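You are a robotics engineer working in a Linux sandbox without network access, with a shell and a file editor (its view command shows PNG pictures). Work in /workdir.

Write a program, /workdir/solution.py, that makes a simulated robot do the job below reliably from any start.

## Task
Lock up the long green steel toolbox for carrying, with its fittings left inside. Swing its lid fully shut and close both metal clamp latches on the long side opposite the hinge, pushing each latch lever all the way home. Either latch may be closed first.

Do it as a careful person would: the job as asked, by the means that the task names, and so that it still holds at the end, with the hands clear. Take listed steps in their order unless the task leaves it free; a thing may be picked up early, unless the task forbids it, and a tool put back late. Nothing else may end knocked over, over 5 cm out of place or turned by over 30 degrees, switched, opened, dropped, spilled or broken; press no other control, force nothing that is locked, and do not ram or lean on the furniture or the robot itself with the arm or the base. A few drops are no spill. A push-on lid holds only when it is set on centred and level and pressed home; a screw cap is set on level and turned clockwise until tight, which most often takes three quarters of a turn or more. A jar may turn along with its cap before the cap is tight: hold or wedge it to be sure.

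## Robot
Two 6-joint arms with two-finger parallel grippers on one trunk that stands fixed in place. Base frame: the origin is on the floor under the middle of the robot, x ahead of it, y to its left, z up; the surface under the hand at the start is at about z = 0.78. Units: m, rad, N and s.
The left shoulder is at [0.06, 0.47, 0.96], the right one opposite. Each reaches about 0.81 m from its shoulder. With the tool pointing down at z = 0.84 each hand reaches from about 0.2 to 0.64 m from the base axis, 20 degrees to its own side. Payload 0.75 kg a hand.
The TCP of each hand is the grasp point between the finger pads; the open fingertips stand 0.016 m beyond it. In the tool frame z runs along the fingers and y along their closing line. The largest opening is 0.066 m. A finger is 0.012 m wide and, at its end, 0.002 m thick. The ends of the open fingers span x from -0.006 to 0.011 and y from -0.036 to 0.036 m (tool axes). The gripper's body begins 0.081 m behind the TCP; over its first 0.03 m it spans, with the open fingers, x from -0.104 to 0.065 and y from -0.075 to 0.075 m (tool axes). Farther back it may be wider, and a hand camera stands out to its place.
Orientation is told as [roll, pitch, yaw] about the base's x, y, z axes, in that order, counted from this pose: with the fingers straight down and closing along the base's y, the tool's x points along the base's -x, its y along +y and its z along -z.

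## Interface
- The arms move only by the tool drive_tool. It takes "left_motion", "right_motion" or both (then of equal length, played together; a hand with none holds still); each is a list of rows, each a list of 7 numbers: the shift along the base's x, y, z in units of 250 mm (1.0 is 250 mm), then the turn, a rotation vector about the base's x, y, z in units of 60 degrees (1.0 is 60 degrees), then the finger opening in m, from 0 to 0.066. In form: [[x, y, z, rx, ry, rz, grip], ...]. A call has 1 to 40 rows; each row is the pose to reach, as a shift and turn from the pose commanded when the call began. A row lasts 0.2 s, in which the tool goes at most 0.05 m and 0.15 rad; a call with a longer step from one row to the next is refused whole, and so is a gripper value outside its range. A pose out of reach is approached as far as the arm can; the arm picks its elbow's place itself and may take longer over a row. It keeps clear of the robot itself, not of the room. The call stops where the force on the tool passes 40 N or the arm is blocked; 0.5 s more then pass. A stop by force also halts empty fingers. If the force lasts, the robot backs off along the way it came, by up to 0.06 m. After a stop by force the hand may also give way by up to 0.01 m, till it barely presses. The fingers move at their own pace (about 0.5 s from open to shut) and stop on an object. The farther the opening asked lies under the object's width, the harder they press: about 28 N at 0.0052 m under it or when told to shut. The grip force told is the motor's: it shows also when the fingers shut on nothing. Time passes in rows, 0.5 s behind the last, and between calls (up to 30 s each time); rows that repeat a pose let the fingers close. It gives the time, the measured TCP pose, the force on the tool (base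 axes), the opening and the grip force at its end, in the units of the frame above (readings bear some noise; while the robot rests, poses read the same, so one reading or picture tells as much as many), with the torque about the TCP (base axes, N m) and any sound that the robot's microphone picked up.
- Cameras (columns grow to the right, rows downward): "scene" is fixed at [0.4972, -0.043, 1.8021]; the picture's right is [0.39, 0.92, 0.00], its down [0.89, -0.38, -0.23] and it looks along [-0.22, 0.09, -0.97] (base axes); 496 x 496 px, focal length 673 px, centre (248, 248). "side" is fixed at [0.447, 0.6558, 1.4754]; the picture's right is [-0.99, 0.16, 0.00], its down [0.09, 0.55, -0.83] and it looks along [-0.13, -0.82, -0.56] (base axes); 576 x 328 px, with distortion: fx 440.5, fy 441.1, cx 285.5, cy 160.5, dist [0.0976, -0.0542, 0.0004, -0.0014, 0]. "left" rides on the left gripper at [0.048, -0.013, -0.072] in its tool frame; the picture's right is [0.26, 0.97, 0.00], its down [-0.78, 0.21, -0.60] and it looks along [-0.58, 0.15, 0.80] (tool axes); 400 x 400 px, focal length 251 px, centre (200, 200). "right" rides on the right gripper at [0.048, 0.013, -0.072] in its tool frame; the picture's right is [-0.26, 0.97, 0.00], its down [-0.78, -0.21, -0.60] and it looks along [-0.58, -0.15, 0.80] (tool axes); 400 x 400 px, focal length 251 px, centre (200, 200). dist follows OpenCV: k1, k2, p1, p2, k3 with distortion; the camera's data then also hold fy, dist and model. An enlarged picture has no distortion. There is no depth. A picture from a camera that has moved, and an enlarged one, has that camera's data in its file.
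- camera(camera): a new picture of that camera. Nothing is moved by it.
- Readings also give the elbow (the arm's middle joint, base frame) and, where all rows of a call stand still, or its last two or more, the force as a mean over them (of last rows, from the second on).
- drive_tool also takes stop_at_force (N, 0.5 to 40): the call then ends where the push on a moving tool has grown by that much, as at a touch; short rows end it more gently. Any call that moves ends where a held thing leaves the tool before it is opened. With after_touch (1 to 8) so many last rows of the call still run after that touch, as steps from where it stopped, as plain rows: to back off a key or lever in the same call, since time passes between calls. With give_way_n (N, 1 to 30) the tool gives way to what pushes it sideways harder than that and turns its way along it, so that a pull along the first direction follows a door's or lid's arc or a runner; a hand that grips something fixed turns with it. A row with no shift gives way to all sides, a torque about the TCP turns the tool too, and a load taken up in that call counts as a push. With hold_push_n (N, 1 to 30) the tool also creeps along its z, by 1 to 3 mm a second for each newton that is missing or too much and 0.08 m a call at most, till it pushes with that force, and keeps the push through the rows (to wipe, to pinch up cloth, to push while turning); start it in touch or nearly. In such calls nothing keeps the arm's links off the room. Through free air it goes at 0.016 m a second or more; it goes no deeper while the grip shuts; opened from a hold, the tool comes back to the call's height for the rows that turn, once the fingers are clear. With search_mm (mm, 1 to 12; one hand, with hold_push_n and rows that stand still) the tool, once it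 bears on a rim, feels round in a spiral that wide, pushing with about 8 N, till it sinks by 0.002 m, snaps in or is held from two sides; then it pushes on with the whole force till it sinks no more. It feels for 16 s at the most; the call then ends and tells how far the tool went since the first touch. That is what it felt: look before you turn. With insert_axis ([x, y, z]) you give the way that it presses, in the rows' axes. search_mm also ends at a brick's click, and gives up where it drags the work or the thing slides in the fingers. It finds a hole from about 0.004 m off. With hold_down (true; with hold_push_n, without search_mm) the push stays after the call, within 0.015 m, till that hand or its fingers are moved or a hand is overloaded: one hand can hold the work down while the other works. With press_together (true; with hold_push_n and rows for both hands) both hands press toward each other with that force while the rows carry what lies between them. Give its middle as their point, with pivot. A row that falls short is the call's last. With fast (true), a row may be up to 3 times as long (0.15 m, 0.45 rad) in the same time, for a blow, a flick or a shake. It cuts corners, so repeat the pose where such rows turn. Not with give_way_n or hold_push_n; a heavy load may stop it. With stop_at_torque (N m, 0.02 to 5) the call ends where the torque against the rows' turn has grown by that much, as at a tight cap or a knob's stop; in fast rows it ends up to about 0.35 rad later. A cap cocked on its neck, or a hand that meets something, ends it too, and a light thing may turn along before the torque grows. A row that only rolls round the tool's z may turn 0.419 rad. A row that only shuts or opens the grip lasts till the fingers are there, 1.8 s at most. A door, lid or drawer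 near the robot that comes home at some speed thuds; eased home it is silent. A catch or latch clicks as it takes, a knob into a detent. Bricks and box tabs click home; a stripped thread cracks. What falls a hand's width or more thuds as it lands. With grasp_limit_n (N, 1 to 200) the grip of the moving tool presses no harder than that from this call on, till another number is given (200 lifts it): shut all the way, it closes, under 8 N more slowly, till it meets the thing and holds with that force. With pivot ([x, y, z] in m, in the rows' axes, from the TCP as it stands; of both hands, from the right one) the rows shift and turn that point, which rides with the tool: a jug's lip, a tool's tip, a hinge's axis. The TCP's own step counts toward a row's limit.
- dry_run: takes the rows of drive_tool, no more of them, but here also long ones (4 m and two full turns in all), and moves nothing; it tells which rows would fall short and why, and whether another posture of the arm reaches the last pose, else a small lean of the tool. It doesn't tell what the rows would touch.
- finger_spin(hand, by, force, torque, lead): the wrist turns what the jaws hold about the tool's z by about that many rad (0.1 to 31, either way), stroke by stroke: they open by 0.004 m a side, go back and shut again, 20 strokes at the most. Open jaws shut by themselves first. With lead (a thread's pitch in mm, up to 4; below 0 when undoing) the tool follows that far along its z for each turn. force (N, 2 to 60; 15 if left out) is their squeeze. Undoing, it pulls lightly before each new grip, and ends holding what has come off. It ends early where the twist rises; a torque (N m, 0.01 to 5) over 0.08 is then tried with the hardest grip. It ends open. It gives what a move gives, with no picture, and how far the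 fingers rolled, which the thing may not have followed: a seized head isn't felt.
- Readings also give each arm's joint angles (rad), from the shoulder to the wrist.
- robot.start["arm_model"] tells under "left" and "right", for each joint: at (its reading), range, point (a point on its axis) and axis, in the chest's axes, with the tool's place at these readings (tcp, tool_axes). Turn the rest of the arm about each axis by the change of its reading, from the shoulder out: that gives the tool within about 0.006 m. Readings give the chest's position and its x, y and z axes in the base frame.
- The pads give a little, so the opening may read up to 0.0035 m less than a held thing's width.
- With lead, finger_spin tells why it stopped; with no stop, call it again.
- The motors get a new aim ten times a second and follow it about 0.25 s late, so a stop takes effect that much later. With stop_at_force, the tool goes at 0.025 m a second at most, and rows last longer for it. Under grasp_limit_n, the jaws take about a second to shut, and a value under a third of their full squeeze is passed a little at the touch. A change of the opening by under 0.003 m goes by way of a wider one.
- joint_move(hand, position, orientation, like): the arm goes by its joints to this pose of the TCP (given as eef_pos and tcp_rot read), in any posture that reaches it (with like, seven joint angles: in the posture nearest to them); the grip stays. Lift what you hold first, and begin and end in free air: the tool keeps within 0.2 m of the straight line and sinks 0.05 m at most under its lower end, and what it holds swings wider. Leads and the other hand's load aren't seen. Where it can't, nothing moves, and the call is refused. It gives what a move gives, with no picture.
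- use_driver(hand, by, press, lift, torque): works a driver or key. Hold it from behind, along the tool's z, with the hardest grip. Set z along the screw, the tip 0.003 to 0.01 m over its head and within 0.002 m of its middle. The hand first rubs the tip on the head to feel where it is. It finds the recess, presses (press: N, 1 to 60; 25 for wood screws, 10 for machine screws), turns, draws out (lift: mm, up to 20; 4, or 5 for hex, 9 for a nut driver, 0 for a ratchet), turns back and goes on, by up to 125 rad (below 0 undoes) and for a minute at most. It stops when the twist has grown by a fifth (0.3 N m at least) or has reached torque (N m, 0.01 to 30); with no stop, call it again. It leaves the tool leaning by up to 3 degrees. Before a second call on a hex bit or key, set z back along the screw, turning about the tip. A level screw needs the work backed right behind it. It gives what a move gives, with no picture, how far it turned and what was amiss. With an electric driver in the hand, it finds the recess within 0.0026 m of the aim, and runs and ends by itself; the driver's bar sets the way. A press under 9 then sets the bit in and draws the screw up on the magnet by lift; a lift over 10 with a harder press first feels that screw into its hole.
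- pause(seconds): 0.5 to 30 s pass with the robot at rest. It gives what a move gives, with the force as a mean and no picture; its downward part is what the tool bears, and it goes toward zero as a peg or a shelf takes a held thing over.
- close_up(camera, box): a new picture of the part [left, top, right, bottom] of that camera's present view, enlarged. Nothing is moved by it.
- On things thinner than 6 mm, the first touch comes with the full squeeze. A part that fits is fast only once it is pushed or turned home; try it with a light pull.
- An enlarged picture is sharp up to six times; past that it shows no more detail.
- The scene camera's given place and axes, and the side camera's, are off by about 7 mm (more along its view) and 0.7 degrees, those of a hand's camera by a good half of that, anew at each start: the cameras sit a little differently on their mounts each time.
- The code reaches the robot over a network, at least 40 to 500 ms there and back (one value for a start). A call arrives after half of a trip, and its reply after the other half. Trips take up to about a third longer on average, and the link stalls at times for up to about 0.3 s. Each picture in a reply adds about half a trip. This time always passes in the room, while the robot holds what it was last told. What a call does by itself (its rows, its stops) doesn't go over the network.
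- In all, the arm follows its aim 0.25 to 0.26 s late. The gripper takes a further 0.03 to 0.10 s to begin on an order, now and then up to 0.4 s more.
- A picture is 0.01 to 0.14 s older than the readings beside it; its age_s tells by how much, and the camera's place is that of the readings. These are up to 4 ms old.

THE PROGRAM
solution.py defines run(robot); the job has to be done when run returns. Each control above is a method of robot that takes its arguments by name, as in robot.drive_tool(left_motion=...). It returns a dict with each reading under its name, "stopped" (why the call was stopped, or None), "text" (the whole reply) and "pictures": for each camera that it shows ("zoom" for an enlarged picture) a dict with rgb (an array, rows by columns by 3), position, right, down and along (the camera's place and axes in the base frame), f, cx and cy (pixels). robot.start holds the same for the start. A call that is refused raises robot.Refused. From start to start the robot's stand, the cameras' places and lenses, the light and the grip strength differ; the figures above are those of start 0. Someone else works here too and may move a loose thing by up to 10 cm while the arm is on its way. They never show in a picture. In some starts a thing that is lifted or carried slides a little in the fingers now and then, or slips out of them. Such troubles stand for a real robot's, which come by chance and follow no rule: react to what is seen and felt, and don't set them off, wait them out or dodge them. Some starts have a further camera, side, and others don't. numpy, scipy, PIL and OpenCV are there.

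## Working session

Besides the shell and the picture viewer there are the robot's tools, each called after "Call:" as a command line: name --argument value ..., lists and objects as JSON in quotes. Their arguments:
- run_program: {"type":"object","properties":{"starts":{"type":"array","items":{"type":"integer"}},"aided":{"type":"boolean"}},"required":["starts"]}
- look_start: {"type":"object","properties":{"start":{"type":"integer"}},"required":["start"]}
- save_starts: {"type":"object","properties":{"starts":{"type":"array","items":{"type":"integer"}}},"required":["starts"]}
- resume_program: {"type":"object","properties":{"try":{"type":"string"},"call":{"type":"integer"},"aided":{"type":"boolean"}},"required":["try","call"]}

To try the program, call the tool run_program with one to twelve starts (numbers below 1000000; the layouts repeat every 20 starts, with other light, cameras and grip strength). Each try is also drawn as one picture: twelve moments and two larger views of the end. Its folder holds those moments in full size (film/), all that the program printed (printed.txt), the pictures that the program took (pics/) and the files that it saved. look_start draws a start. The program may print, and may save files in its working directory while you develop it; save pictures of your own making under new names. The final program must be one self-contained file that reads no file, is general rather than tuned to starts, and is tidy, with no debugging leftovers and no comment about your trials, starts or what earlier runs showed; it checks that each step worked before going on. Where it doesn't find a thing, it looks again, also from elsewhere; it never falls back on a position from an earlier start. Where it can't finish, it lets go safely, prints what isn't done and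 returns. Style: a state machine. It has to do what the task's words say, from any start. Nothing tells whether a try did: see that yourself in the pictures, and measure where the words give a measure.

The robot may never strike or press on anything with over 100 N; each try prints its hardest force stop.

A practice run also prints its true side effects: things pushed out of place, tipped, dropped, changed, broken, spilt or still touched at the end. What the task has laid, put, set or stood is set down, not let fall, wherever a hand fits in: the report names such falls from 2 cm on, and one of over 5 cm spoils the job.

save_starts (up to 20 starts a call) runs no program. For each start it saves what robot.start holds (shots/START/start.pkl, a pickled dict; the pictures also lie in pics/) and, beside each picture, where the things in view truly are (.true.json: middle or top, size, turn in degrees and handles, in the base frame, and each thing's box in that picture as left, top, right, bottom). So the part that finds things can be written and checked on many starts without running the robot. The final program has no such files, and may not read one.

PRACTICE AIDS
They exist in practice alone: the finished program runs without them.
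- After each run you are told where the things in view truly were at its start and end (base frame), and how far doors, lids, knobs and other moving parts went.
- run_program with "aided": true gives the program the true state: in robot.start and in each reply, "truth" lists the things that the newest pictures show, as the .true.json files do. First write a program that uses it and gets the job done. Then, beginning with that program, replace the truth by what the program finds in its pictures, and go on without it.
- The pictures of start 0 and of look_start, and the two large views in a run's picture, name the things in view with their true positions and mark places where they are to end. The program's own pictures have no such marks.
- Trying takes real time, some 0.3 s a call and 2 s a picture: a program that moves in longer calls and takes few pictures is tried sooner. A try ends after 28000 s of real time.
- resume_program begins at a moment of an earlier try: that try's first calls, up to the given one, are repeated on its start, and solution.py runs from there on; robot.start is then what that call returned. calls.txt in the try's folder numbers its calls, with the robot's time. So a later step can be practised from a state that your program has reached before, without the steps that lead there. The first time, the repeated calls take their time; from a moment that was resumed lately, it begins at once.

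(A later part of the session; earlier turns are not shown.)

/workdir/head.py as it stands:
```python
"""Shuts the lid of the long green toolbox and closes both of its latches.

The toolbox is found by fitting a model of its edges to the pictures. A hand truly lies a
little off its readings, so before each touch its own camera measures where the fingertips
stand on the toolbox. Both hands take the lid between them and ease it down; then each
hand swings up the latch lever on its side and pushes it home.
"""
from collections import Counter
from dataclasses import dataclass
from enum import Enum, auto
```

Call:
run_program --starts '[20,21,22,23,24,25,26,27]'

```text
start 20: the program ran to its end; ended at 258 s after 113 calls; force stops 0; side effects: none; picture: runs/011_start20/film.png
truly, at the start (base frame, m): green toolbox lid middle [0.586, 0.05, 0.942], turned to 115.0 degrees (shut 0.0, open 115.0); front green toolbox latch middle [0.356, -0.025, 0.87], turned to 110.0 degrees (shut 0.0, open 110.0); rear green toolbox latch middle [0.356, 0.135, 0.87], turned to 110.0 degrees (shut 0.0, open 110.0); compression nut middle [0.429, -0.04, 0.792], turned 19.0 degrees; toilet flapper middle [0.45, 0.19, 0.799], turned -1.0 degrees; thread tape spool middle [0.431, 0.125, 0.791], turned -1.0 degrees; hip-roof toolbox middle [0.45, 0.05, 0.836], turned 0.0 degrees; compression nut middle [0.47, -0.09, 0.792], turned -1.0 degrees; compression nut middle [0.47, 0.01, 0.792], turned 39.0 degrees; thread tape spool middle [0.468, 0.07, 0.791], turned -1.0 degrees
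truly, at the end (base frame, m): green toolbox lid middle [0.447, 0.048, 0.929], turned to -0.0 degrees (shut 0.0, open 115.0); front green toolbox latch middle [0.371, -0.028, 0.894], turned to 0.1 degrees (shut 0.0, open 110.0); rear green toolbox latch middle [0.37, 0.132, 0.894], turned to 0.0 degrees (shut 0.0, open 110.0); green toolbox handle middle [0.477, 0.048, 0.956], turned to 180.0 degrees (shut 0.0, open 180.0); toilet flapper middle [0.446, 0.188, 0.799], turned 0.0 degrees; thread tape spool middle [0.428, 0.123, 0.791], turned 0.0 degrees; hip-roof toolbox middle [0.447, 0.048, 0.836], turned 1.0 degrees; compression nut middle [0.428, -0.042, 0.792], turned 20.0 degrees
truly, parts that move: green toolbox lid turns from 0 (shut) to 115 (open) degrees: 115 at the start, -0 to 115 on the way, -0 at the end; front green toolbox latch turns from 0 (shut) to 110 (open) degrees: 110 at the start, 0.1 to 110 on the way, 0.1 at the end; rear green toolbox latch turns from 0 (shut) to 110 (open) degrees: 110 at the start, 0 to 110 on the way, 0 at the end; inner red case latch turns from 0 (shut) to 110 (open) degrees: 0 at the start, 0 to 0 on the way, 0 at the end; bit case lid turns from 0 (shut) to 100 (open) degrees: -0 at the start, -0 to -0 on the way, -0 at the end; carton end flap turns from -70 (shut) to 40 (open) degrees: -0.1 at the start, -0.1 to -0.1 on the way, -0.1 at the end; red case lid turns from 0 (shut) to 100 (open) degrees: -0 at the start, -0 to -0 on the way, -0 at the end; carton bottom flap turns from -100 (shut) to 30 (open) degrees: 0.1 at the start, 0.1 to 0.1 on the way, 0.1 at the end
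The right lever was let go early: stopped in row 2 (right hand): the held thing left the tool; the commanded pose is now the measured one
Done: the lid is shut and both latches are closed.

start 21: the program ran to its end; ended at 250 s after 113 calls; force stops 0; side effects: none; picture: runs/011_start21/film.png
truly, at the start (base frame, m): green toolbox lid middle [0.586, -0.05, 0.942], turned to 115.0 degrees (shut 0.0, open 115.0); front green toolbox latch middle [0.356, -0.125, 0.87], turned to 110.0 degrees (shut 0.0, open 110.0); rear green toolbox latch middle [0.356, 0.035, 0.87], turned to 110.0 degrees (shut 0.0, open 110.0); compression nut middle [0.429, -0.14, 0.792], turned 19.0 degrees; thread tape spool middle [0.431, 0.025, 0.791], turned -1.0 degrees; hip-roof toolbox middle [0.45, -0.05, 0.836], turned 0.0 degrees; toilet flapper middle [0.45, 0.09, 0.799], turned -1.0 degrees; compression nut middle [0.469, -0.19, 0.792], turned -1.0 degrees; compression nut middle [0.47, -0.09, 0.792], turned 39.0 degrees; thread tape spool middle [0.468, -0.03, 0.791], turned -1.0 degrees
truly, at the end (base frame, m): green toolbox lid middle [0.448, -0.046, 0.929], turned to -0.0 degrees (shut 0.0, open 115.0); front green toolbox latch middle [0.37, -0.12, 0.894], turned to 0.0 degrees (shut 0.0, open 110.0); rear green toolbox latch middle [0.373, 0.04, 0.894], turned to 0.0 degrees (shut 0.0, open 110.0); green toolbox handle middle [0.478, -0.048, 0.956], turned to 180.0 degrees (shut 0.0, open 180.0); compression nut middle [0.466, -0.187, 0.792], turned -2.0 degrees; compression nut middle [0.427, -0.136, 0.792], turned 18.0 degrees; hip-roof toolbox middle [0.449, -0.046, 0.836], turned -1.0 degrees; toilet flapper middle [0.451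, 0.094, 0.799], turned -2.0 degrees; compression nut middle [0.468, -0.087, 0.792], turned 38.0 degrees
truly, parts that move: green toolbox lid turns from 0 (shut) to 115 (open) degrees: 115 at the start, -0 to 115 on the way, -0 at the end; front green toolbox latch turns from 0 (shut) to 110 (open) degrees: 110 at the start, 0 to 110 on the way, 0 at the end; rear green toolbox latch turns from 0 (shut) to 110 (open) degrees: 110 at the start, -0 to 110 on the way, 0 at the end; inner red case latch turns from 0 (shut) to 110 (open) degrees: 0 at the start, 0 to 0 on the way, 0 at the end; bit case lid turns from 0 (shut) to 100 (open) degrees: -0 at the start, -0 to -0 on the way, -0 at the end; red case lid turns from 0 (shut) to 100 (open) degrees: -0 at the start, -0 to -0 on the way, -0 at the end; carton end flap turns from -70 (shut) to 40 (open) degrees: -0.1 at the start, -0.1 to -0.1 on the way, -0.1 at the end; carton bottom flap turns from -100 (shut) to 30 (open) degrees: 0.1 at the start, 0.1 to 0.1 on the way, 0.1 at the end
Done: the lid is shut and both latches are closed.

start 22: the program ran to its end; ended at 281 s after 111 calls; force stops 0; side effects: none; picture: runs/011_start22/film.png
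truly, at the start (base frame, m): green toolbox lid middle [0.586, 0.0, 0.942], turned to 115.0 degrees (shut 0.0, open 115.0); front green toolbox latch middle [0.356, -0.075, 0.87], turned to 110.0 degrees (shut 0.0, open 110.0); rear green toolbox latch middle [0.356, 0.085, 0.87], turned to 110.0 degrees (shut 0.0, open 110.0); toilet flapper middle [0.45, 0.14, 0.799], turned -1.0 degrees; thread tape spool middle [0.431, 0.075, 0.791], turned -1.0 degrees; compression nut middle [0.429, -0.09, 0.792], turned 19.0 degrees; hip-roof toolbox middle [0.45, 0.0, 0.836], turned 0.0 degrees; compression nut middle [0.47, -0.14, 0.792], turned -1.0 degrees; thread tape spool middle [0.468, 0.02, 0.791], turned -1.0 degrees; compression nut middle [0.47, -0.04, 0.792], turned 39.0 degrees
truly, at the end (base frame, m): green toolbox lid middle [0.448, -0.003, 0.929], turned to -0.0 degrees (shut 0.0, open 115.0); front green toolbox latch middle [0.374, -0.08, 0.894], turned to 0.1 degrees (shut 0.0, open 110.0); rear green toolbox latch middle [0.37, 0.08, 0.894], turned to 0.0 degrees (shut 0.0, open 110.0); green toolbox handle middle [0.478, -0.003, 0.956], turned to 180.0 degrees (shut 0.0, open 180.0); toilet flapper middle [0.445, 0.137, 0.799], turned 1.0 degrees; compression nut middle [0.43, -0.094, 0.792], turned 21.0 degrees; thread tape spool middle [0.429, 0.071, 0.791], turned 1.0 degrees
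truly, parts that move: green toolbox lid turns from 0 (shut) to 115 (open) degrees: 115 at the start, -0 to 115 on the way, -0 at the end; front green toolbox latch turns from 0 (shut) to 110 (open) degrees: 110 at the start, 0.1 to 110 on the way, 0.1 at the end; rear green toolbox latch turns from 0 (shut) to 110 (open) degrees: 110 at the start, 0 to 110 on the way, 0 at the end; inner red case latch turns from 0 (shut) to 110 (open) degrees: 0 at the start, 0 to 0 on the way, 0 at the end; bit case lid turns from 0 (shut) to 100 (open) degrees: -0 at the start, -0 to -0 on the way, -0 at the end; red case lid turns from 0 (shut) to 100 (open) degrees: -0 at the start, -0 to -0 on the way, -0 at the end; outer red case latch turns from 0 (shut) to 110 (open) degrees: 0 at the start, 0 to 0 on the way, 0 at the end; carton end flap turns from -70 (shut) to 40 (open) degrees: -0.1 at the start, -0.1 to -0.1 on the way, -0.1 at the end
The right lever was let go early: stopped in row 2 (right hand): the held thing left the tool; the commanded pose is now the measured one
Done: the lid is shut and both latches are closed.

start 23: the program ran to its end; ended at 285 s after 116 calls; force stops 0; side effects: none; picture: runs/011_start23/film.png
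truly, at the start (base frame, m): green toolbox lid middle [0.586, 0.05, 0.942], turned to 115.0 degrees (shut 0.0, open 115.0); front green toolbox latch middle [0.356, -0.025, 0.87], turned to 110.0 degrees (shut 0.0, open 110.0); rear green toolbox latch middle [0.356, 0.135, 0.87], turned to 110.0 degrees (shut 0.0, open 110.0); thread tape spool middle [0.431, 0.125, 0.791], turned -1.0 degrees; hip-roof toolbox middle [0.45, 0.05, 0.836], turned 0.0 degrees; toilet flapper middle [0.45, 0.19, 0.799], turned -1.0 degrees; compression nut middle [0.429, -0.04, 0.792], turned 19.0 degrees; thread tape spool middle [0.468, 0.07, 0.791], turned -1.0 degrees; compression nut middle [0.47, -0.09, 0.792], turned -1.0 degrees; compression nut middle [0.47, 0.01, 0.792], turned 39.0 degrees
truly, at the end (base frame, m): green toolbox lid middle [0.446, 0.052, 0.929], turned to -0.0 degrees (shut 0.0, open 115.0); front green toolbox latch middle [0.371, -0.024, 0.894], turned to 0.0 degrees (shut 0.0, open 110.0); rear green toolbox latch middle [0.369, 0.136, 0.894], turned to 0.0 degrees (shut 0.0, open 110.0); green toolbox handle middle [0.476, 0.052, 0.956], turned to 180.0 degrees (shut 0.0, open 180.0); toilet flapper middle [0.444, 0.192, 0.799], turned 0.0 degrees; thread tape spool middle [0.427, 0.127, 0.791], turned 0.0 degrees; hip-roof toolbox middle [0.447, 0.052, 0.836], turned 1.0 degrees; compression nut middle [0.469, -0.087, 0.792], turned 0.0 degrees; thread tape spool middle [0.464, 0.073, 0.791], turned 0.0 degrees; bit case latch middle [0.592, -0.411, 0.825], turned to -0.0 degrees (shut 0.0, open 100.0)
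truly, parts that move: green toolbox lid turns from 0 (shut) to 115 (open) degrees: 115 at the start, -0 to 115 on the way, -0 at the end; front green toolbox latch turns from 0 (shut) to 110 (open) degrees: 110 at the start, -0 to 110 on the way, 0 at the end; rear green toolbox latch turns from 0 (shut) to 110 (open) degrees: 110 at the start, 0 to 110 on the way, 0 at the end; inner red case latch turns from 0 (shut) to 110 (open) degrees: 0 at the start, 0 to 0 on the way, 0 at the end; bit case latch turns from 0 (shut) to 100 (open) degrees: -0 at the start, -0 to -0 on the way, -0 at the end; bit case lid turns from 0 (shut) to 100 (open) degrees: -0 at the start, -0 to -0 on the way, -0 at the end; red case lid turns from 0 (shut) to 100 (open) degrees: -0 at the start, -0 to -0 on the way, -0 at the end; carton bottom flap turns from -100 (shut) to 30 (open) degrees: 0.1 at the start, 0.1 to 0.1 on the way, 0.1 at the end
The left lever was let go early: stopped in row 1 (left hand): the held thing left the tool; the commanded pose is now the measured one
Done: the lid is shut and both latches are closed.

start 24: the program ran to its end; ended at 296 s after 128 calls; force stops 0; side effects: none; picture: runs/011_start24/film.png
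truly, at the start (base frame, m): green toolbox lid middle [0.586, -0.05, 0.942], turned to 115.0 degrees (shut 0.0, open 115.0); front green toolbox latch middle [0.356, -0.125, 0.87], turned to 110.0 degrees (shut 0.0, open 110.0); rear green toolbox latch middle [0.356, 0.035, 0.87], turned to 110.0 degrees (shut 0.0, open 110.0); compression nut middle [0.429, -0.14, 0.792], turned 19.0 degrees; hip-roof toolbox middle [0.45, -0.05, 0.836], turned 0.0 degrees; thread tape spool middle [0.431, 0.025, 0.791], turned -1.0 degrees; compression nut middle [0.47, -0.19, 0.792], turned -1.0 degrees; toilet flapper middle [0.45, 0.09, 0.799], turned -1.0 degrees; compression nut middle [0.47, -0.09, 0.792], turned 39.0 degrees; thread tape spool middle [0.468, -0.03, 0.791], turned -1.0 degrees
truly, at the end (base frame, m): green toolbox lid middle [0.445, -0.051, 0.929], turned to -0.0 degrees (shut 0.0, open 115.0); front green toolbox latch middle [0.369, -0.126, 0.894], turned to 0.0 degrees (shut 0.0, open 110.0); rear green toolbox latch middle [0.368, 0.034, 0.894], turned to 0.0 degrees (shut 0.0, open 110.0); green toolbox handle middle [0.475, -0.052, 0.956], turned to 180.0 degrees (shut 0.0, open 180.0); compression nut middle [0.466, -0.191, 0.792], turned -1.0 degrees; compression nut middle [0.425, -0.141, 0.792], turned 19.0 degrees; toilet flapper middle [0.445, 0.089, 0.799], turned 0.0 degrees; hip-roof toolbox middle [0.445, -0.051, 0.836], turned 0.0 degrees; compression nut middle [0.466, -0.091, 0.792], turned 40.0 degrees
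truly, parts that move: green toolbox lid turns from 0 (shut) to 115 (open) degrees: 115 at the start, -0 to 115 on the way, -0 at the end; front green toolbox latch turns from 0 (shut) to 110 (open) degrees: 110 at the start, -0 to 110 on the way, 0 at the end; rear green toolbox latch turns from 0 (shut) to 110 (open) degrees: 110 at the start, 0 to 110 on the way, 0 at the end; inner red case latch turns from 0 (shut) to 110 (open) degrees: 0 at the start, 0 to 0 on the way, 0 at the end; bit case lid turns from 0 (shut) to 100 (open) degrees: -0 at the start, -0 to -0 on the way, -0 at the end; red case lid turns from 0 (shut) to 100 (open) degrees: -0 at the start, -0 to -0 on the way, -0 at the end; carton end flap turns from -70 (shut) to 40 (open) degrees: -0.1 at the start, -0.1 to -0.1 on the way, -0.1 at the end; carton bottom flap turns from -100 (shut) to 30 (open) degrees: 0.1 at the start, 0.1 to 0.1 on the way, 0.1 at the end
The left lever was let go early: stopped in row 2 (left hand): the held thing left the tool; the commanded pose is now the measured one
The left lever was let go early: stopped in row 2 (left hand): the held thing left the tool; the commanded pose is now the measured one
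Done: the lid is shut and both latches are closed.

start 25: the program ran to its end; ended at 271 s after 111 calls; force stops 0; side effects: none; picture: runs/011_start25/film.png
truly, at the start (base frame, m): green toolbox lid middle [0.586, 0.0, 0.942], turned to 115.0 degrees (shut 0.0, open 115.0); front green toolbox latch middle [0.356, -0.075, 0.87], turned to 110.0 degrees (shut 0.0, open 110.0); rear green toolbox latch middle [0.356, 0.085, 0.87], turned to 110.0 degrees (shut 0.0, open 110.0); compression nut middle [0.429, -0.09, 0.792], turned 19.0 degrees; hip-roof toolbox middle [0.45, 0.0, 0.836], turned 0.0 degrees; thread tape spool middle [0.431, 0.075, 0.791], turned -1.0 degrees; toilet flapper middle [0.45, 0.14, 0.799], turned -1.0 degrees; compression nut middle [0.47, -0.14, 0.792], turned -1.0 degrees; compression nut middle [0.47, -0.04, 0.792], turned 39.0 degrees; thread tape spool middle [0.468, 0.02, 0.791], turned -1.0 degrees
truly, at the end (base frame, m): green toolbox lid middle [0.447, 0.003, 0.929], turned to -0.0 degrees (shut 0.0, open 115.0); front green toolbox latch middle [0.369, -0.071, 0.894], turned to 0.1 degrees (shut 0.0, open 110.0); rear green toolbox latch middle [0.372, 0.089, 0.894], turned to 0.0 degrees (shut 0.0, open 110.0); green toolbox handle middle [0.477, 0.001, 0.956], turned to 180.0 degrees (shut 0.0, open 180.0); toilet flapper middle [0.45, 0.143, 0.799], turned -2.0 degrees; compression nut middle [0.464, -0.138, 0.792], turned -2.0 degrees; compression nut middle [0.425, -0.087, 0.792], turned 18.0 degrees; thread tape spool middle [0.431, 0.078, 0.791], turned -2.0 degrees
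truly, parts that move: green toolbox lid turns from 0 (shut) to 115 (open) degrees: 115 at the start, -0 to 115 on the way, -0 at the end; front green toolbox latch turns from 0 (shut) to 110 (open) degrees: 110 at the start, 0.1 to 110 on the way, 0.1 at the end; rear green toolbox latch turns from 0 (shut) to 110 (open) degrees: 110 at the start, -0 to 110 on the way, 0 at the end; inner red case latch turns from 0 (shut) to 110 (open) degrees: 0 at the start, 0 to 0 on the way, 0 at the end; bit case latch turns from 0 (shut) to 100 (open) degrees: -0 at the start, -0 to -0 on the way, -0 at the end; bit case lid turns from 0 (shut) to 100 (open) degrees: -0 at the start, -0 to -0 on the way, -0 at the end; red case lid turns from 0 (shut) to 100 (open) degrees: -0 at the start, -0 to -0 on the way, -0 at the end; carton end flap turns from -70 (shut) to 40 (open) degrees: -0.1 at the start, -0.1 to -0.1 on the way, -0.1 at the end
The right lever was let go early: stopped in row 2 (right hand): the held thing left the tool; the commanded pose is now the measured one
Done: the lid is shut and both latches are closed.

start 26: the program ran to its end; ended at 265 s after 114 calls; force stops 0; side effects: none; picture: runs/011_start26/film.png
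truly, at the start (base frame, m): green toolbox lid middle [0.586, 0.05, 0.942], turned to 115.0 degrees (shut 0.0, open 115.0); front green toolbox latch middle [0.356, -0.025, 0.87], turned to 110.0 degrees (shut 0.0, open 110.0); rear green toolbox latch middle [0.356, 0.135, 0.87], turned to 110.0 degrees (shut 0.0, open 110.0); compression nut middle [0.429, -0.04, 0.792], turned 19.0 degrees; hip-roof toolbox middle [0.45, 0.05, 0.836], turned 0.0 degrees; compression nut middle [0.47, -0.09, 0.792], turned -1.0 degrees; thread tape spool middle [0.431, 0.125, 0.791], turned -1.0 degrees; compression nut middle [0.47, 0.01, 0.792], turned 39.0 degrees; toilet flapper middle [0.45, 0.19, 0.799], turned -1.0 degrees; thread tape spool middle [0.468, 0.07, 0.791], turned -1.0 degrees
truly, at the end (base frame, m): green toolbox lid middle [0.448, 0.047, 0.929], turned to -0.0 degrees (shut 0.0, open 115.0); front green toolbox latch middle [0.371, -0.028, 0.894], turned to 0.0 degrees (shut 0.0, open 110.0); rear green toolbox latch middle [0.371, 0.132, 0.894], turned to 0.0 degrees (shut 0.0, open 110.0); green toolbox handle middle [0.477, 0.046, 0.956], turned to 180.0 degrees (shut 0.0, open 180.0); toilet flapper middle [0.449, 0.187, 0.799], turned -1.0 degrees; thread tape spool middle [0.43, 0.122, 0.791], turned -1.0 degrees; hip-roof toolbox middle [0.448, 0.047, 0.836], turned 0.0 degrees; compression nut middle [0.467, -0.093, 0.792], turned -1.0 degrees
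truly, parts that move: green toolbox lid turns from 0 (shut) to 115 (open) degrees: 115 at the start, -0 to 115 on the way, -0 at the end; front green toolbox latch turns from 0 (shut) to 110 (open) degrees: 110 at the start, -0 to 110 on the way, 0 at the end; rear green toolbox latch turns from 0 (shut) to 110 (open) degrees: 110 at the start, 0 to 110 on the way, 0 at the end; inner red case latch turns from 0 (shut) to 110 (open) degrees: 0 at the start, 0 to 0 on the way, 0 at the end; bit case lid turns from 0 (shut) to 100 (open) degrees: -0 at the start, -0 to -0 on the way, -0 at the end; red case lid turns from 0 (shut) to 100 (open) degrees: -0 at the start, -0 to -0 on the way, -0 at the end; carton end flap turns from -70 (shut) to 40 (open) degrees: -0.1 at the start, -0.1 to -0.1 on the way, -0.1 at the end; carton bottom flap turns from -100 (shut) to 30 (open) degrees: 0.1 at the start, 0.1 to 0.1 on the way, 0.1 at the end
The left lever was let go early: stopped in row 2 (left hand): the held thing left the tool; the commanded pose is now the measured one
Done: the lid is shut and both latches are closed.

start 27: the program ran to its end; ended at 259 s after 111 calls; force stops 0; side effects: none; picture: runs/011_start27/film.png
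truly, at the start (base frame, m): green toolbox lid middle [0.586, -0.05, 0.942], turned to 115.0 degrees (shut 0.0, open 115.0); front green toolbox latch middle [0.356, -0.125, 0.87], turned to 110.0 degrees (shut 0.0, open 110.0); rear green toolbox latch middle [0.356, 0.035, 0.87], turned to 110.0 degrees (shut 0.0, open 110.0); compression nut middle [0.429, -0.14, 0.792], turned 19.0 degrees; thread tape spool middle [0.431, 0.025, 0.791], turned -1.0 degrees; toilet flapper middle [0.45, 0.09, 0.799], turned -1.0 degrees; hip-roof toolbox middle [0.45, -0.05, 0.836], turned 0.0 degrees; compression nut middle [0.47, -0.19, 0.792], turned -1.0 degrees; compression nut middle [0.47, -0.09, 0.792], turned 39.0 degrees; thread tape spool middle [0.468, -0.03, 0.791], turned -1.0 degrees
truly, at the end (base frame, m): green toolbox lid middle [0.447, -0.049, 0.929], turned to -0.0 degrees (shut 0.0, open 115.0); front green toolbox latch middle [0.37, -0.123, 0.894], turned to 0.1 degrees (shut 0.0, open 110.0); rear green toolbox latch middle [0.372, 0.037, 0.894], turned to 0.0 degrees (shut 0.0, open 110.0); green toolbox handle middle [0.477, -0.05, 0.956], turned to 180.0 degrees (shut 0.0, open 180.0); compression nut middle [0.427, -0.138, 0.792], turned 19.0 degrees; hip-roof toolbox middle [0.448, -0.049, 0.836], turned -1.0 degrees; toilet flapper middle [0.449, 0.092, 0.799], turned -1.0 degrees; compression nut middle [0.467, -0.089, 0.792], turned 39.0 degrees; inner red case latch middle [0.641, 0.326, 0.864], turned to 0.0 degrees (shut 0.0, open 110.0)
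truly, parts that move: green toolbox lid turns from 0 (shut) to 115 (open) degrees: 115 at the start, -0 to 115 on the way, -0 at the end; front green toolbox latch turns from 0 (shut) to 110 (open) degrees: 110 at the start, 0.1 to 110 on the way, 0.1 at the end; rear green toolbox latch turns from 0 (shut) to 110 (open) degrees: 110 at the start, -0 to 110 on the way, 0 at the end; inner red case latch turns from 0 (shut) to 110 (open) degrees: 0 at the start, 0 to 0 on the way, 0 at the end; bit case latch turns from 0 (shut) to 100 (open) degrees: -0 at the start, -0 to -0 on the way, -0 at the end; bit case lid turns from 0 (shut) to 100 (open) degrees: -0 at the start, -0 to -0 on the way, -0 at the end; red case lid turns from 0 (shut) to 100 (open) degrees: -0 at the start, -0 to -0 on the way, -0 at the end; outer red case latch turns from 0 (shut) to 110 (open) degrees: 0 at the start, 0 to 0 on the way, 0 at the end
The right lever was let go early: stopped in row 2 (right hand): the held thing left the tool; the commanded pose is now the measured one
Done: the lid is shut and both latches are closed.
```

```bash
cd /workdir && python3 summ.py 011 && wc -l head.py vision.py job.py debug.py && cat job.py
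```

```text
011_start20: S Rl H Lo Cl S C R U P C C R U P C C F | min score 61 sup 0.79 maxchg 37 | lev l105 l30 l0 r110 r35 r0 | ajar ['106/0.80>70'] | ['P:click', 'P:click']
011_start21: S Rl H Lo Cl S C R U P C C R U P C C F | min score 66 sup 0.68 maxchg 17 | lev l110 l40 l0 r110 r10 r0 | ajar ['103/0.83>62'] | ['P:click', 'P:click']
011_start22: S Rl H Lo Cl S C R U P C C R U P C C F | min score 78 sup 0.78 maxchg 22 | lev l110 l25 l0 r110 r15 r0 | ajar ['98/0.82>83'] | ['P:click', 'U:click, stopped in row 2 (right hand): the held thing left the tool']
011_start23: S Rl H Lo Cl S C R U P C C R U P C C F | min score 78 sup 0.76 maxchg 18 | lev l110 l35 l0 r110 r30 r0 | ajar ['93/0.77>67'] | ['P:click', 'P:click']
011_start24: S Rl H Lo Cl S C R U C R U P C C R U P C C F | min score 74 sup 0.76 maxchg 23 | lev l110 l70 l40 l0 r110 r30 r0 | ajar ['105/0.80>69'] | ['P:click', 'P:click']
011_start25: S Rl H Lo Cl S C R U P C C R U P C C F | min score 76 sup 0.75 maxchg 15 | lev l110 l35 l5 r110 r10 r0 | ajar ['120/0.82>77'] | ['P:click', 'P:click']
011_start26: S Rl H Lo Cl S C R U P C C R U P C C F | min score 57 sup 0.76 maxchg 26 | lev l110 l30 l0 r110 r30 r0 | ajar ['124/0.87>74'] | ['P:click', 'P:click']
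011_start27: S Rl H Lo Cl S C R U P C C R U P C C F | min score 77 sup 0.78 maxchg 18 | lev l110 l30 l0 r110 r40 r0 | ajar ['108/0.80>62'] | ['P:click', 'P:click']
   11 head.py
  372 vision.py
  430 job.py
   69 debug.py
  882 total


# ---------------------------------------------------------------------------
# The arms. A hand's pose is that of its tip, the fingertips' leading edge, with the tool's axes.
# ---------------------------------------------------------------------------
SIDES = {"left": 1, "right": -1}
OPEN, SHUT = 0.066, 0.0
TIP = np.array([-0.006, 0.0, 0.016])
DOWN = np.diag([-1.0, 1.0, -1.0])
TURN_PER_ROW = 0.11


class Trouble(Exception):
    """A step did not work out."""


def pointing(along, closing):
    """Tool axes with the fingers along `along`, closing as nearly as can be along `closing`."""
    z = np.array(along, float) / np.linalg.norm(along)
    x = np.cross(closing, z) / np.linalg.norm(np.cross(closing, z))
    return np.c_[x, np.cross(z, x), z]


class Arms:
    """Drives the fingertips to poses, and keeps the last readings and commands."""

    def __init__(self, robot):
        self.robot, self.reading = robot, robot.start
        self.aim = {hand: self.tip(hand) for hand in SIDES}
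        self.grip = dict.fromkeys(SIDES, OPEN)
        self.heard_click = False

    def tip(self, hand):
        axes = Rot.from_euler("xyz", self.reading[hand + "_tcp_rot"]).as_matrix() @ DOWN
        return Pose(axes, self.reading[hand + "_eef_pos"] + axes @ TIP)

    def opening(self, hand):
        return self.reading[hand + "_grip_width"]

    def note(self, reply):
        if "left_eef_pos" in reply:
            self.reading = reply
        self.heard_click |= "click" in reply["text"]
        return reply

    def picture(self, camera):
        return self.note(self.robot.camera(camera=camera))["pictures"][camera]

    def rows(self, hand, poses):
        aim = self.aim[hand]
        return [[*((pose(-TIP) - aim(-TIP)) / 0.25).tolist(),
                 *(Rot.from_matrix(pose.axes @ aim.axes.T).as_rotvec() / np.radians(60)).tolist(),
                 self.grip[hand]] for pose in poses]

    def can_reach(self, hand, poses):
        reply = self.robot.dry_run(**{hand + "_motion": self.rows(hand, poses)})
        return not any(value for key, value in reply.items() if "fall short" in key)

    def move(self, *stations, step=0.03, **options):
        """Goes through stations, each a dict of the moving hands' poses, `step` a row."""
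        paths = {hand: [self.aim[hand]] for hand in stations[0]}
        for station in stations:
            legs = {hand: (paths[hand][-1], goal.origin - paths[hand][-1].origin,
                           Rot.from_matrix(goal.axes @ paths[hand][-1].axes.T).as_rotvec())
                    for hand, goal in station.items()}
            count = 1 + int(max(max(np.linalg.norm(shift) / step, np.linalg.norm(turn) / TURN_PER_ROW)
                                for _, shift, turn in legs.values()))
            for hand, (start, shift, turn) in legs.items():
                paths[hand] += [Pose(Rot.from_rotvec(turn * part).as_matrix() @ start.axes,
                                     start.origin + shift * part) for part in np.arange(1, count + 1) / count]
        for first in range(1, len(next(iter(paths.values()))), 40):
            self.drive({hand: path[first:first + 40] for hand, path in paths.items()}, options)

    def drive(self, paths, options):
        motions = {hand + "_motion": self.rows(hand, path) for hand, path in paths.items()}
        reply = self.note(self.robot.drive_tool(**motions, **options))
        short = reply["stopped"] or "out of reach" in reply["text"]
        for hand, path in paths.items():
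            self.aim[hand] = self.tip(hand) if short else path[-1]
        if reply["stopped"]:
            raise Trouble(reply["stopped"])

    def nudge(self, shifts, step=0.03):
        """Shifts the hands' commanded poses."""
        self.move({hand: Pose(self.aim[hand].axes, self.aim[hand].origin + shift)
                   for hand, shift in shifts.items()}, step=step)

    def steer(self, points, step=0.012, rounds=3):
        """Brings the fingertips, as they are read, to points; the soft joints need correcting."""
        for _ in range(rounds):
            misses = {hand: point - self.tip(hand).origin for hand, point in points.items()}
            if max(np.linalg.norm(miss) for miss in misses.values()) < 0.0015:
                break
            self.nudge(misses, step)

    def set_grip(self, hands, opening, force=200):
        self.grip.update(dict.fromkeys(hands, opening))
        self.move({hand: self.aim[hand] for hand in hands}, grasp_limit_n=force)


# ---------------------------------------------------------------------------
# The job
# ---------------------------------------------------------------------------
TRAVEL_Z = BENCH_Z + 0.31
LOOKOUTS = [(0.28, 0.30, 0.02, 0.7), (0.26, 0.18, 0.10, 0.3), (0.22, 0.42, 0.06, 1.0)]  # x, y, rise, turn
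HAND_SPREAD = np.array([0.015, 0.015, 0.015, 0.06, 0.06, 0.06])
LID_HOLD = (0.105, 0.028)       # where the fingertips bear on the lid's end walls
SQUEEZE = 0.012                 # how far past these walls they are sent
LID_STAGES = (100, 88, 76, 64, 52, 40, 28, 18, 10, 4, -2, -8)
LEVER_TOOL = pointing((0.82, 0, -0.57), EY)
OVER_TOOL = pointing((0.2, 0, -1), EY)
LEVER_RAISED, LEVER_PUSHABLE, LEVER_HOME = 33.0, 60.0, 10.0
MOST_VISITS = 8


class State(Enum):
    SURVEY = auto()
    REACH_LID = auto()
    HOLD_LID = auto()
    LOWER_LID = auto()
    CHECK_LID = auto()
    CHECK_LATCH = auto()
    REACH_LATCH = auto()
    RAISE_LEVER = auto()
    PUSH_LEVER = auto()
    RECOVER = auto()
    FINISH = auto()


class Job:
    """The state machine: each state is the method of its name, and returns the next state."""

    def __init__(self, robot):
        self.robot, self.arms = robot, Arms(robot)
        self.fixed_cameras = [name for name in ("scene", "side") if name in robot.start["pictures"]]
        self.cameras = {hand: HandCamera(robot.start["pictures"][hand], self.arms.tip(hand)) for hand in SIDES}
        self.box = None             # the toolbox's pose
        self.frames = {}            # the same as each hand has it, with that hand's error
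        self.lid = None             # the lid's angle
        self.lid_shut = False       # whether its seam has been seen closed
        self.levers = {}            # the angles of the levers, where known
        self.unlatched = list(SIDES)
        self.pushes = Counter()
        self.at_work = set()        # the hands that are down at the toolbox

    def run(self):
        state, visits = State.SURVEY, Counter()
        while state is not State.FINISH:
            visits[state, len(self.unlatched)] += 1
            if max(visits.values()) > MOST_VISITS:
                break
            try:
                state = getattr(self, state.name.lower())()
            except (Trouble, self.robot.Refused) as trouble:
                print(f"{state.name}: {trouble}")
                state = State.RECOVER
        self.finish()

    # Seeing ----------------------------------------------------------------

    def view(self, camera):
        picture = self.arms.picture(camera)
        if camera in SIDES:
            return self.cameras[camera].view(picture, self.arms.tip(camera))
        return View(picture)

    def fit(self, hand, view, lid):
        """The toolbox near where a hand expects it, in that hand's view."""
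        shape, tip = toolbox_shape(lid, self.levers), self.arms.tip(hand).origin
        for widening in (1.0, 1.7):
            fit = Fitter(view, shape, self.frames[hand], tip, widening * HAND_SPREAD).best()
            if fit.sound:
                break
        return fit

    def adopt(self, hand, fit, most=0.05):
        """Takes from a fit where the hand's fingertips stand on the toolbox."""
        tip = self.arms.tip(hand).origin
        origin = tip - self.box.axes @ fit.pose.inverse(tip)
        if not fit.sound or np.linalg.norm(origin - self.frames[hand].origin) > most:
            raise Trouble(f"the {hand} camera does not show the toolbox where it was")
        self.frames[hand] = Pose(self.box.axes, origin)

    def look(self, hand, most=0.05):
        self.adopt(hand, self.fit(hand, self.view(hand), self.lid), most)

    def refit(self, hand, view, fit, lid):
        """A fit drawn up anew, for another angle of the lid or of the levers."""
        shape, tip = toolbox_shape(lid, self.levers), self.arms.tip(hand).origin
        return Fitter(view, shape, fit.pose, tip, HAND_SPREAD).snap(np.zeros(6))

    def sees_lid_shut(self, hand):
        view = self.view(hand)
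        fit = self.fit(hand, view, 0.0)
        return fit.sound and all(self.refit(hand, view, fit, ajar).score < fit.score for ajar in (3.0, 8.0))

    def look_at_lever(self, hand, most=0.05):
        """Measures the angle of the hand's lever, and where the hand stands."""
        self.levers.pop(hand, None)
        view = self.view(hand)
        fit = self.fit(hand, view, self.lid)
        for _ in range(2):
            self.levers[hand] = lever_angle(view, fit.pose, hand)
            fit = self.refit(hand, view, fit, self.lid)
        self.adopt(hand, fit, most)
        return self.levers[hand]

    # Moving ----------------------------------------------------------------

    def station(self, hand, axes, point):
        """A hand's pose from axes and a point in the toolbox's frame."""
        return self.frames[hand] @ Pose(axes, np.array(point, float))

    def lookout(self, hand, number=0):
        x, y, rise, turn = LOOKOUTS[number]
        axes = Rot.from_rotvec(-SIDES[hand] * turn * EZ).as_matrix() @ DOWN
        return Pose(axes, np.array([x, SIDES[hand] * y, TRAVEL_Z + rise]))

    def park(self):
        """Draws the hands back from the toolbox, then up, and aside with the fingers open."""
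        hands = sorted(self.at_work)
        if hands:
            tips = {hand: self.arms.tip(hand) for hand in hands}
            back = {hand: Pose(tip.axes, tip(-0.05 * EZ)) for hand, tip in tips.items()}
            up = {}
            for hand, pose in back.items():
                ahead = pose.axes[:, 2]
                along = (0.1, 0.7 * ahead[1], -0.8)
                turn = np.cross(ahead, along) / np.linalg.norm(along)
                up[hand] = Pose(Rot.from_rotvec(turn).as_matrix() @ pose.axes,
                                np.r_[pose.origin[:2] - 0.02 * EX[:2], max(TRAVEL_Z, pose.origin[2])])
            self.arms.move(back, up)
            self.at_work.clear()
        self.arms.grip = dict.fromkeys(SIDES, OPEN)
        self.arms.move({hand: self.lookout(hand) for hand in SIDES})

    # States ----------------------------------------------------------------

    def survey(self):
        """Finds the toolbox, from other cameras and places if need be, and sees if it is shut."""
        self.park()
        for number in range(len(LOOKOUTS)):
            if number:
                self.arms.move({hand: self.lookout(hand, number) for hand in SIDES})
            found = next(filter(None, (search(self.view(name)) for name in [*self.fixed_cameras, *SIDES])), None)
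            if found:
                break
        else:
            print("The toolbox is nowhere to be seen.")
            return State.FINISH
        self.box, self.lid = levelled(found[0].pose), found[1]
        self.frames = dict.fromkeys(SIDES, self.box)
        self.lid_shut &= self.lid == 0
        return State.CHECK_LATCH if self.lid_shut else State.REACH_LID

    def lid_point(self, hand, angle, gap):
        """Where a hand bears on its end wall of the lid, or `gap` off it."""
        return on_lid(angle, *LID_HOLD, SIDES[hand] * (HALF_Y + gap))

    def lid_tool(self, hand, by_way_of):
        """Tool axes, as square to the end wall as the arm can keep all along the lid's arc."""
        side = SIDES[hand]
        for lean in (0.45, 0.6, 0.8):
            axes = pointing((lean, -0.8 * side, -0.4), side * EX)
            arc = [self.station(hand, axes, self.lid_point(hand, angle, -SQUEEZE)) for angle in (LID_OPEN, 60, -5)]
            if self.arms.can_reach(hand, [by_way_of, *arc]):
                break
        return axes

    def reach_lid(self):
        """Brings the shut fingertips up to both end walls of the open lid."""
        over = {hand: self.station(hand, pointing((0.1, -0.6 * side, -0.8), (side, 1, 0)),
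                                   (0.0, side * 0.30, TRAVEL_Z - BENCH_Z)) for hand, side in SIDES.items()}
        tools = {hand: self.lid_tool(hand, over[hand]) for hand in SIDES}
        self.at_work.update(SIDES)
        self.arms.move(over)
        for hand in SIDES:
            self.look(hand, most=0.06)
        self.arms.move({hand: self.station(hand, tools[hand], self.lid_point(hand, self.lid, 0.09) + (-0.02, 0, 0.02))
                        for hand in SIDES})
        for hand in SIDES:
            self.look(hand)
        self.arms.steer({hand: self.frames[hand](self.lid_point(hand, self.lid, 0.04)) for hand in SIDES}, rounds=2)
        for hand in SIDES:
            self.look(hand, most=0.02)
        self.arms.set_grip(SIDES, SHUT)
        self.arms.steer({hand: self.frames[hand](self.lid_point(hand, self.lid, 0.008)) for hand in SIDES})
        return State.HOLD_LID

    def short_of_aim(self, hand):
        """How far a hand stays out from its commanded pose, along the toolbox."""
        return SIDES[hand] * (self.arms.tip(hand).origin - self.arms.aim[hand].origin) @ self.box.axes[:, 1]

    def hold_lid(self):
        """Squeezes the lid between the hands, and feels that both bear on it."""
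        free = {hand: self.short_of_aim(hand) for hand in SIDES}
        self.arms.nudge({hand: -side * 0.006 * self.box.axes[:, 1] for hand, side in SIDES.items()}, step=0.003)
        # The wrists yield the way that the lid opens, so the hands also lean the way that it shuts.
        self.arms.nudge({hand: self.box.axes @ (self.lid_point(hand, self.lid - 8, -SQUEEZE)
                                                - self.lid_point(hand, self.lid, 0.002)) for hand in SIDES}, step=0.003)
        if min(self.short_of_aim(hand) - free[hand] for hand in SIDES) < 0.004:
            raise Trouble("the hands do not both bear on the lid")
        return State.LOWER_LID

    def about_hinge(self, hand):
        """The lid's angle by a hand's fingertips, and their distance from the hinge."""
        x, _, z = self.frames[hand].inverse(self.arms.tip(hand).origin) - HINGE
        return np.degrees(np.arctan2(z, -x) - np.arctan2(LID_HOLD[1], LID_HOLD[0])), np.hypot(x, z)

    def lower_lid(self):
        """Carries the lid round its hinge, ever more slowly, till it rests on the rim."""
        radius = {hand: self.about_hinge(hand)[1] for hand in SIDES}
        for angle in (stage for stage in LID_STAGES if stage < self.lid):
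            shifts = {}
            for hand in SIDES:
                now, reach = self.about_hinge(hand)
                here, there = (on_lid(a, *LID_HOLD) - HINGE for a in (now, angle))
                outward = (radius[hand] - reach) * here / np.linalg.norm(here)
                slack = 0.004 * EZ if 15 < angle < 70 else 0     # the joints' play, as the way turns downward
                shifts[hand] = self.box.axes @ (there - here + 0.8 * outward - slack)
            self.arms.nudge(shifts, step=0.008 if angle > 15 else 0.001)
            if angle < 0 and min(self.about_hinge(hand)[0] for hand in SIDES) > angle + 4:
                break
        self.arms.move({hand: self.arms.tip(hand) for hand in SIDES}, step=0.005)
        self.arms.nudge({hand: side * 0.03 * self.box.axes[:, 1] for hand, side in SIDES.items()}, step=0.008)
        return State.CHECK_LID

    def check_lid(self):
        """Looks at the seam from both ends."""
        self.arms.nudge({hand: self.box.axes @ (-0.02, side * 0.04, 0.05) for hand, side in SIDES.items()})
        self.arms.set_grip(SIDES, OPEN)
        self.lid_shut = any(self.sees_lid_shut(hand) for hand in SIDES)
        if not self.lid_shut:
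            raise Trouble("the lid is not seen to be shut")
        return State.SURVEY

    def check_latch(self):
        """Looks at the next latch from above and beside it, where its lever's angle shows best."""
        if not self.unlatched:
            return State.FINISH
        hand = self.unlatched[0]
        side, pin = SIDES[hand], on_lever(hand, 0, 0)
        by_way_of = (self.station(hand, OVER_TOOL, pin + (-0.08, 0.03 * side, 0.10)) if hand in self.at_work
                     else self.station(hand, self.lookout(hand).axes, pin + (-0.08, 0.12 * side, 0.18)))
        self.at_work.add(hand)
        self.arms.move({hand: by_way_of},
                       {hand: self.station(hand, pointing(-EZ, (0.87 * side, 0.5, 0)), pin + (-0.05, 0.09 * side, 0.10))})
        angle = self.look_at_lever(hand, most=0.06)
        if angle > LEVER_HOME or (not self.arms.heard_click and self.pushes[hand] < 2):
            return State.REACH_LATCH
        self.unlatched.remove(hand)
        self.park()
        self.arms.heard_click = False
        return State.CHECK_LATCH

    def reach_latch(self):
        """Brings the open hand before the latch."""
        hand = self.unlatched[0]
        pin = on_lever(hand, 0, 0)
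        self.arms.move({hand: self.station(hand, OVER_TOOL, pin + (-0.08, 0.0, 0.10))},
                       {hand: self.station(hand, LEVER_TOOL, pin + (-0.085, 0.0, 0.025))})
        self.look(hand)
        return State.RAISE_LEVER if self.levers[hand] > LEVER_PUSHABLE else State.PUSH_LEVER

    def raise_lever(self):
        """Pinches the end of the lever lightly from its sides, and swings it up."""
        hand = self.unlatched[0]

        def pinch_point(angle, depth=0.008):
            return {hand: self.frames[hand](on_lever(hand, angle, 0.032) + LEVER_TOOL @ (-0.003, 0, depth))}

        start = self.levers[hand]
        self.arms.steer(pinch_point(start, -0.024), rounds=2)
        self.look(hand, most=0.02)
        self.arms.steer(pinch_point(start))
        self.arms.set_grip([hand], SHUT, force=5)
        held = 0.017 < self.arms.opening(hand) < 0.03
        try:
            for angle in np.linspace(start, LEVER_RAISED, 5)[1:] if held else ():
                self.arms.steer(pinch_point(angle), step=0.008, rounds=2)
        except Trouble as trouble:
            print(f"The {hand} lever was let go early: {trouble}")
        self.arms.set_grip([hand], OPEN)
        self.arms.nudge({hand: self.box.axes @ (-0.035, 0, 0.01)})
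        return State.PUSH_LEVER if self.look_at_lever(hand, most=0.03) <= LEVER_PUSHABLE else State.CHECK_LATCH

    def push_lever(self):
        """Pushes the end of the lever home with the shut fingertips, a little farther each time."""
        hand = self.unlatched[0]

        def push_point(angle, off):
            return {hand: self.frames[hand](on_lever(hand, angle, 0.036, off))}

        start = self.levers[hand]
        self.arms.steer({hand: push_point(start, 0.002)[hand] - 0.03 * self.box.axes[:, 0]}, rounds=2)
        self.look(hand, most=0.02)
        self.arms.set_grip([hand], SHUT)
        self.arms.steer(push_point(start, 0.012))
        for angle in np.arange(start, 5, -12):
            self.arms.steer(push_point(angle, 0.003), step=0.004, rounds=1)
        self.arms.steer(push_point(0, 0.002 - 0.002 * min(self.pushes[hand], 3)), step=0.003, rounds=2)
        self.pushes[hand] += 1
        self.arms.nudge({hand: self.box.axes @ (-0.05, 0, 0.01)}, step=0.015)
        self.arms.set_grip([hand], OPEN)
        return State.CHECK_LATCH

    def recover(self):
        """Lets go and starts afresh from what is to be seen."""
        self.let_go()
        return State.SURVEY

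    def let_go(self):
        pinching = [hand for hand in SIDES if self.arms.grip[hand] == SHUT and self.arms.opening(hand) > 0.005]
        if pinching:
            self.arms.set_grip(pinching, OPEN)
        self.park()

    def finish(self):
        """Takes the hands clear and tells what is left undone."""
        try:
            self.let_go()
        except (Trouble, self.robot.Refused) as trouble:
            print(f"The hands could not be taken fully clear: {trouble}")
        undone = [] if self.lid_shut else ["the lid is not shut"]
        undone += [f"the {hand} latch is not closed" for hand in self.unlatched]
        print("Not done: " + "; ".join(undone) if undone else "Done: the lid is shut and both latches are closed.")


def run(robot):
    Job(robot).run()
```

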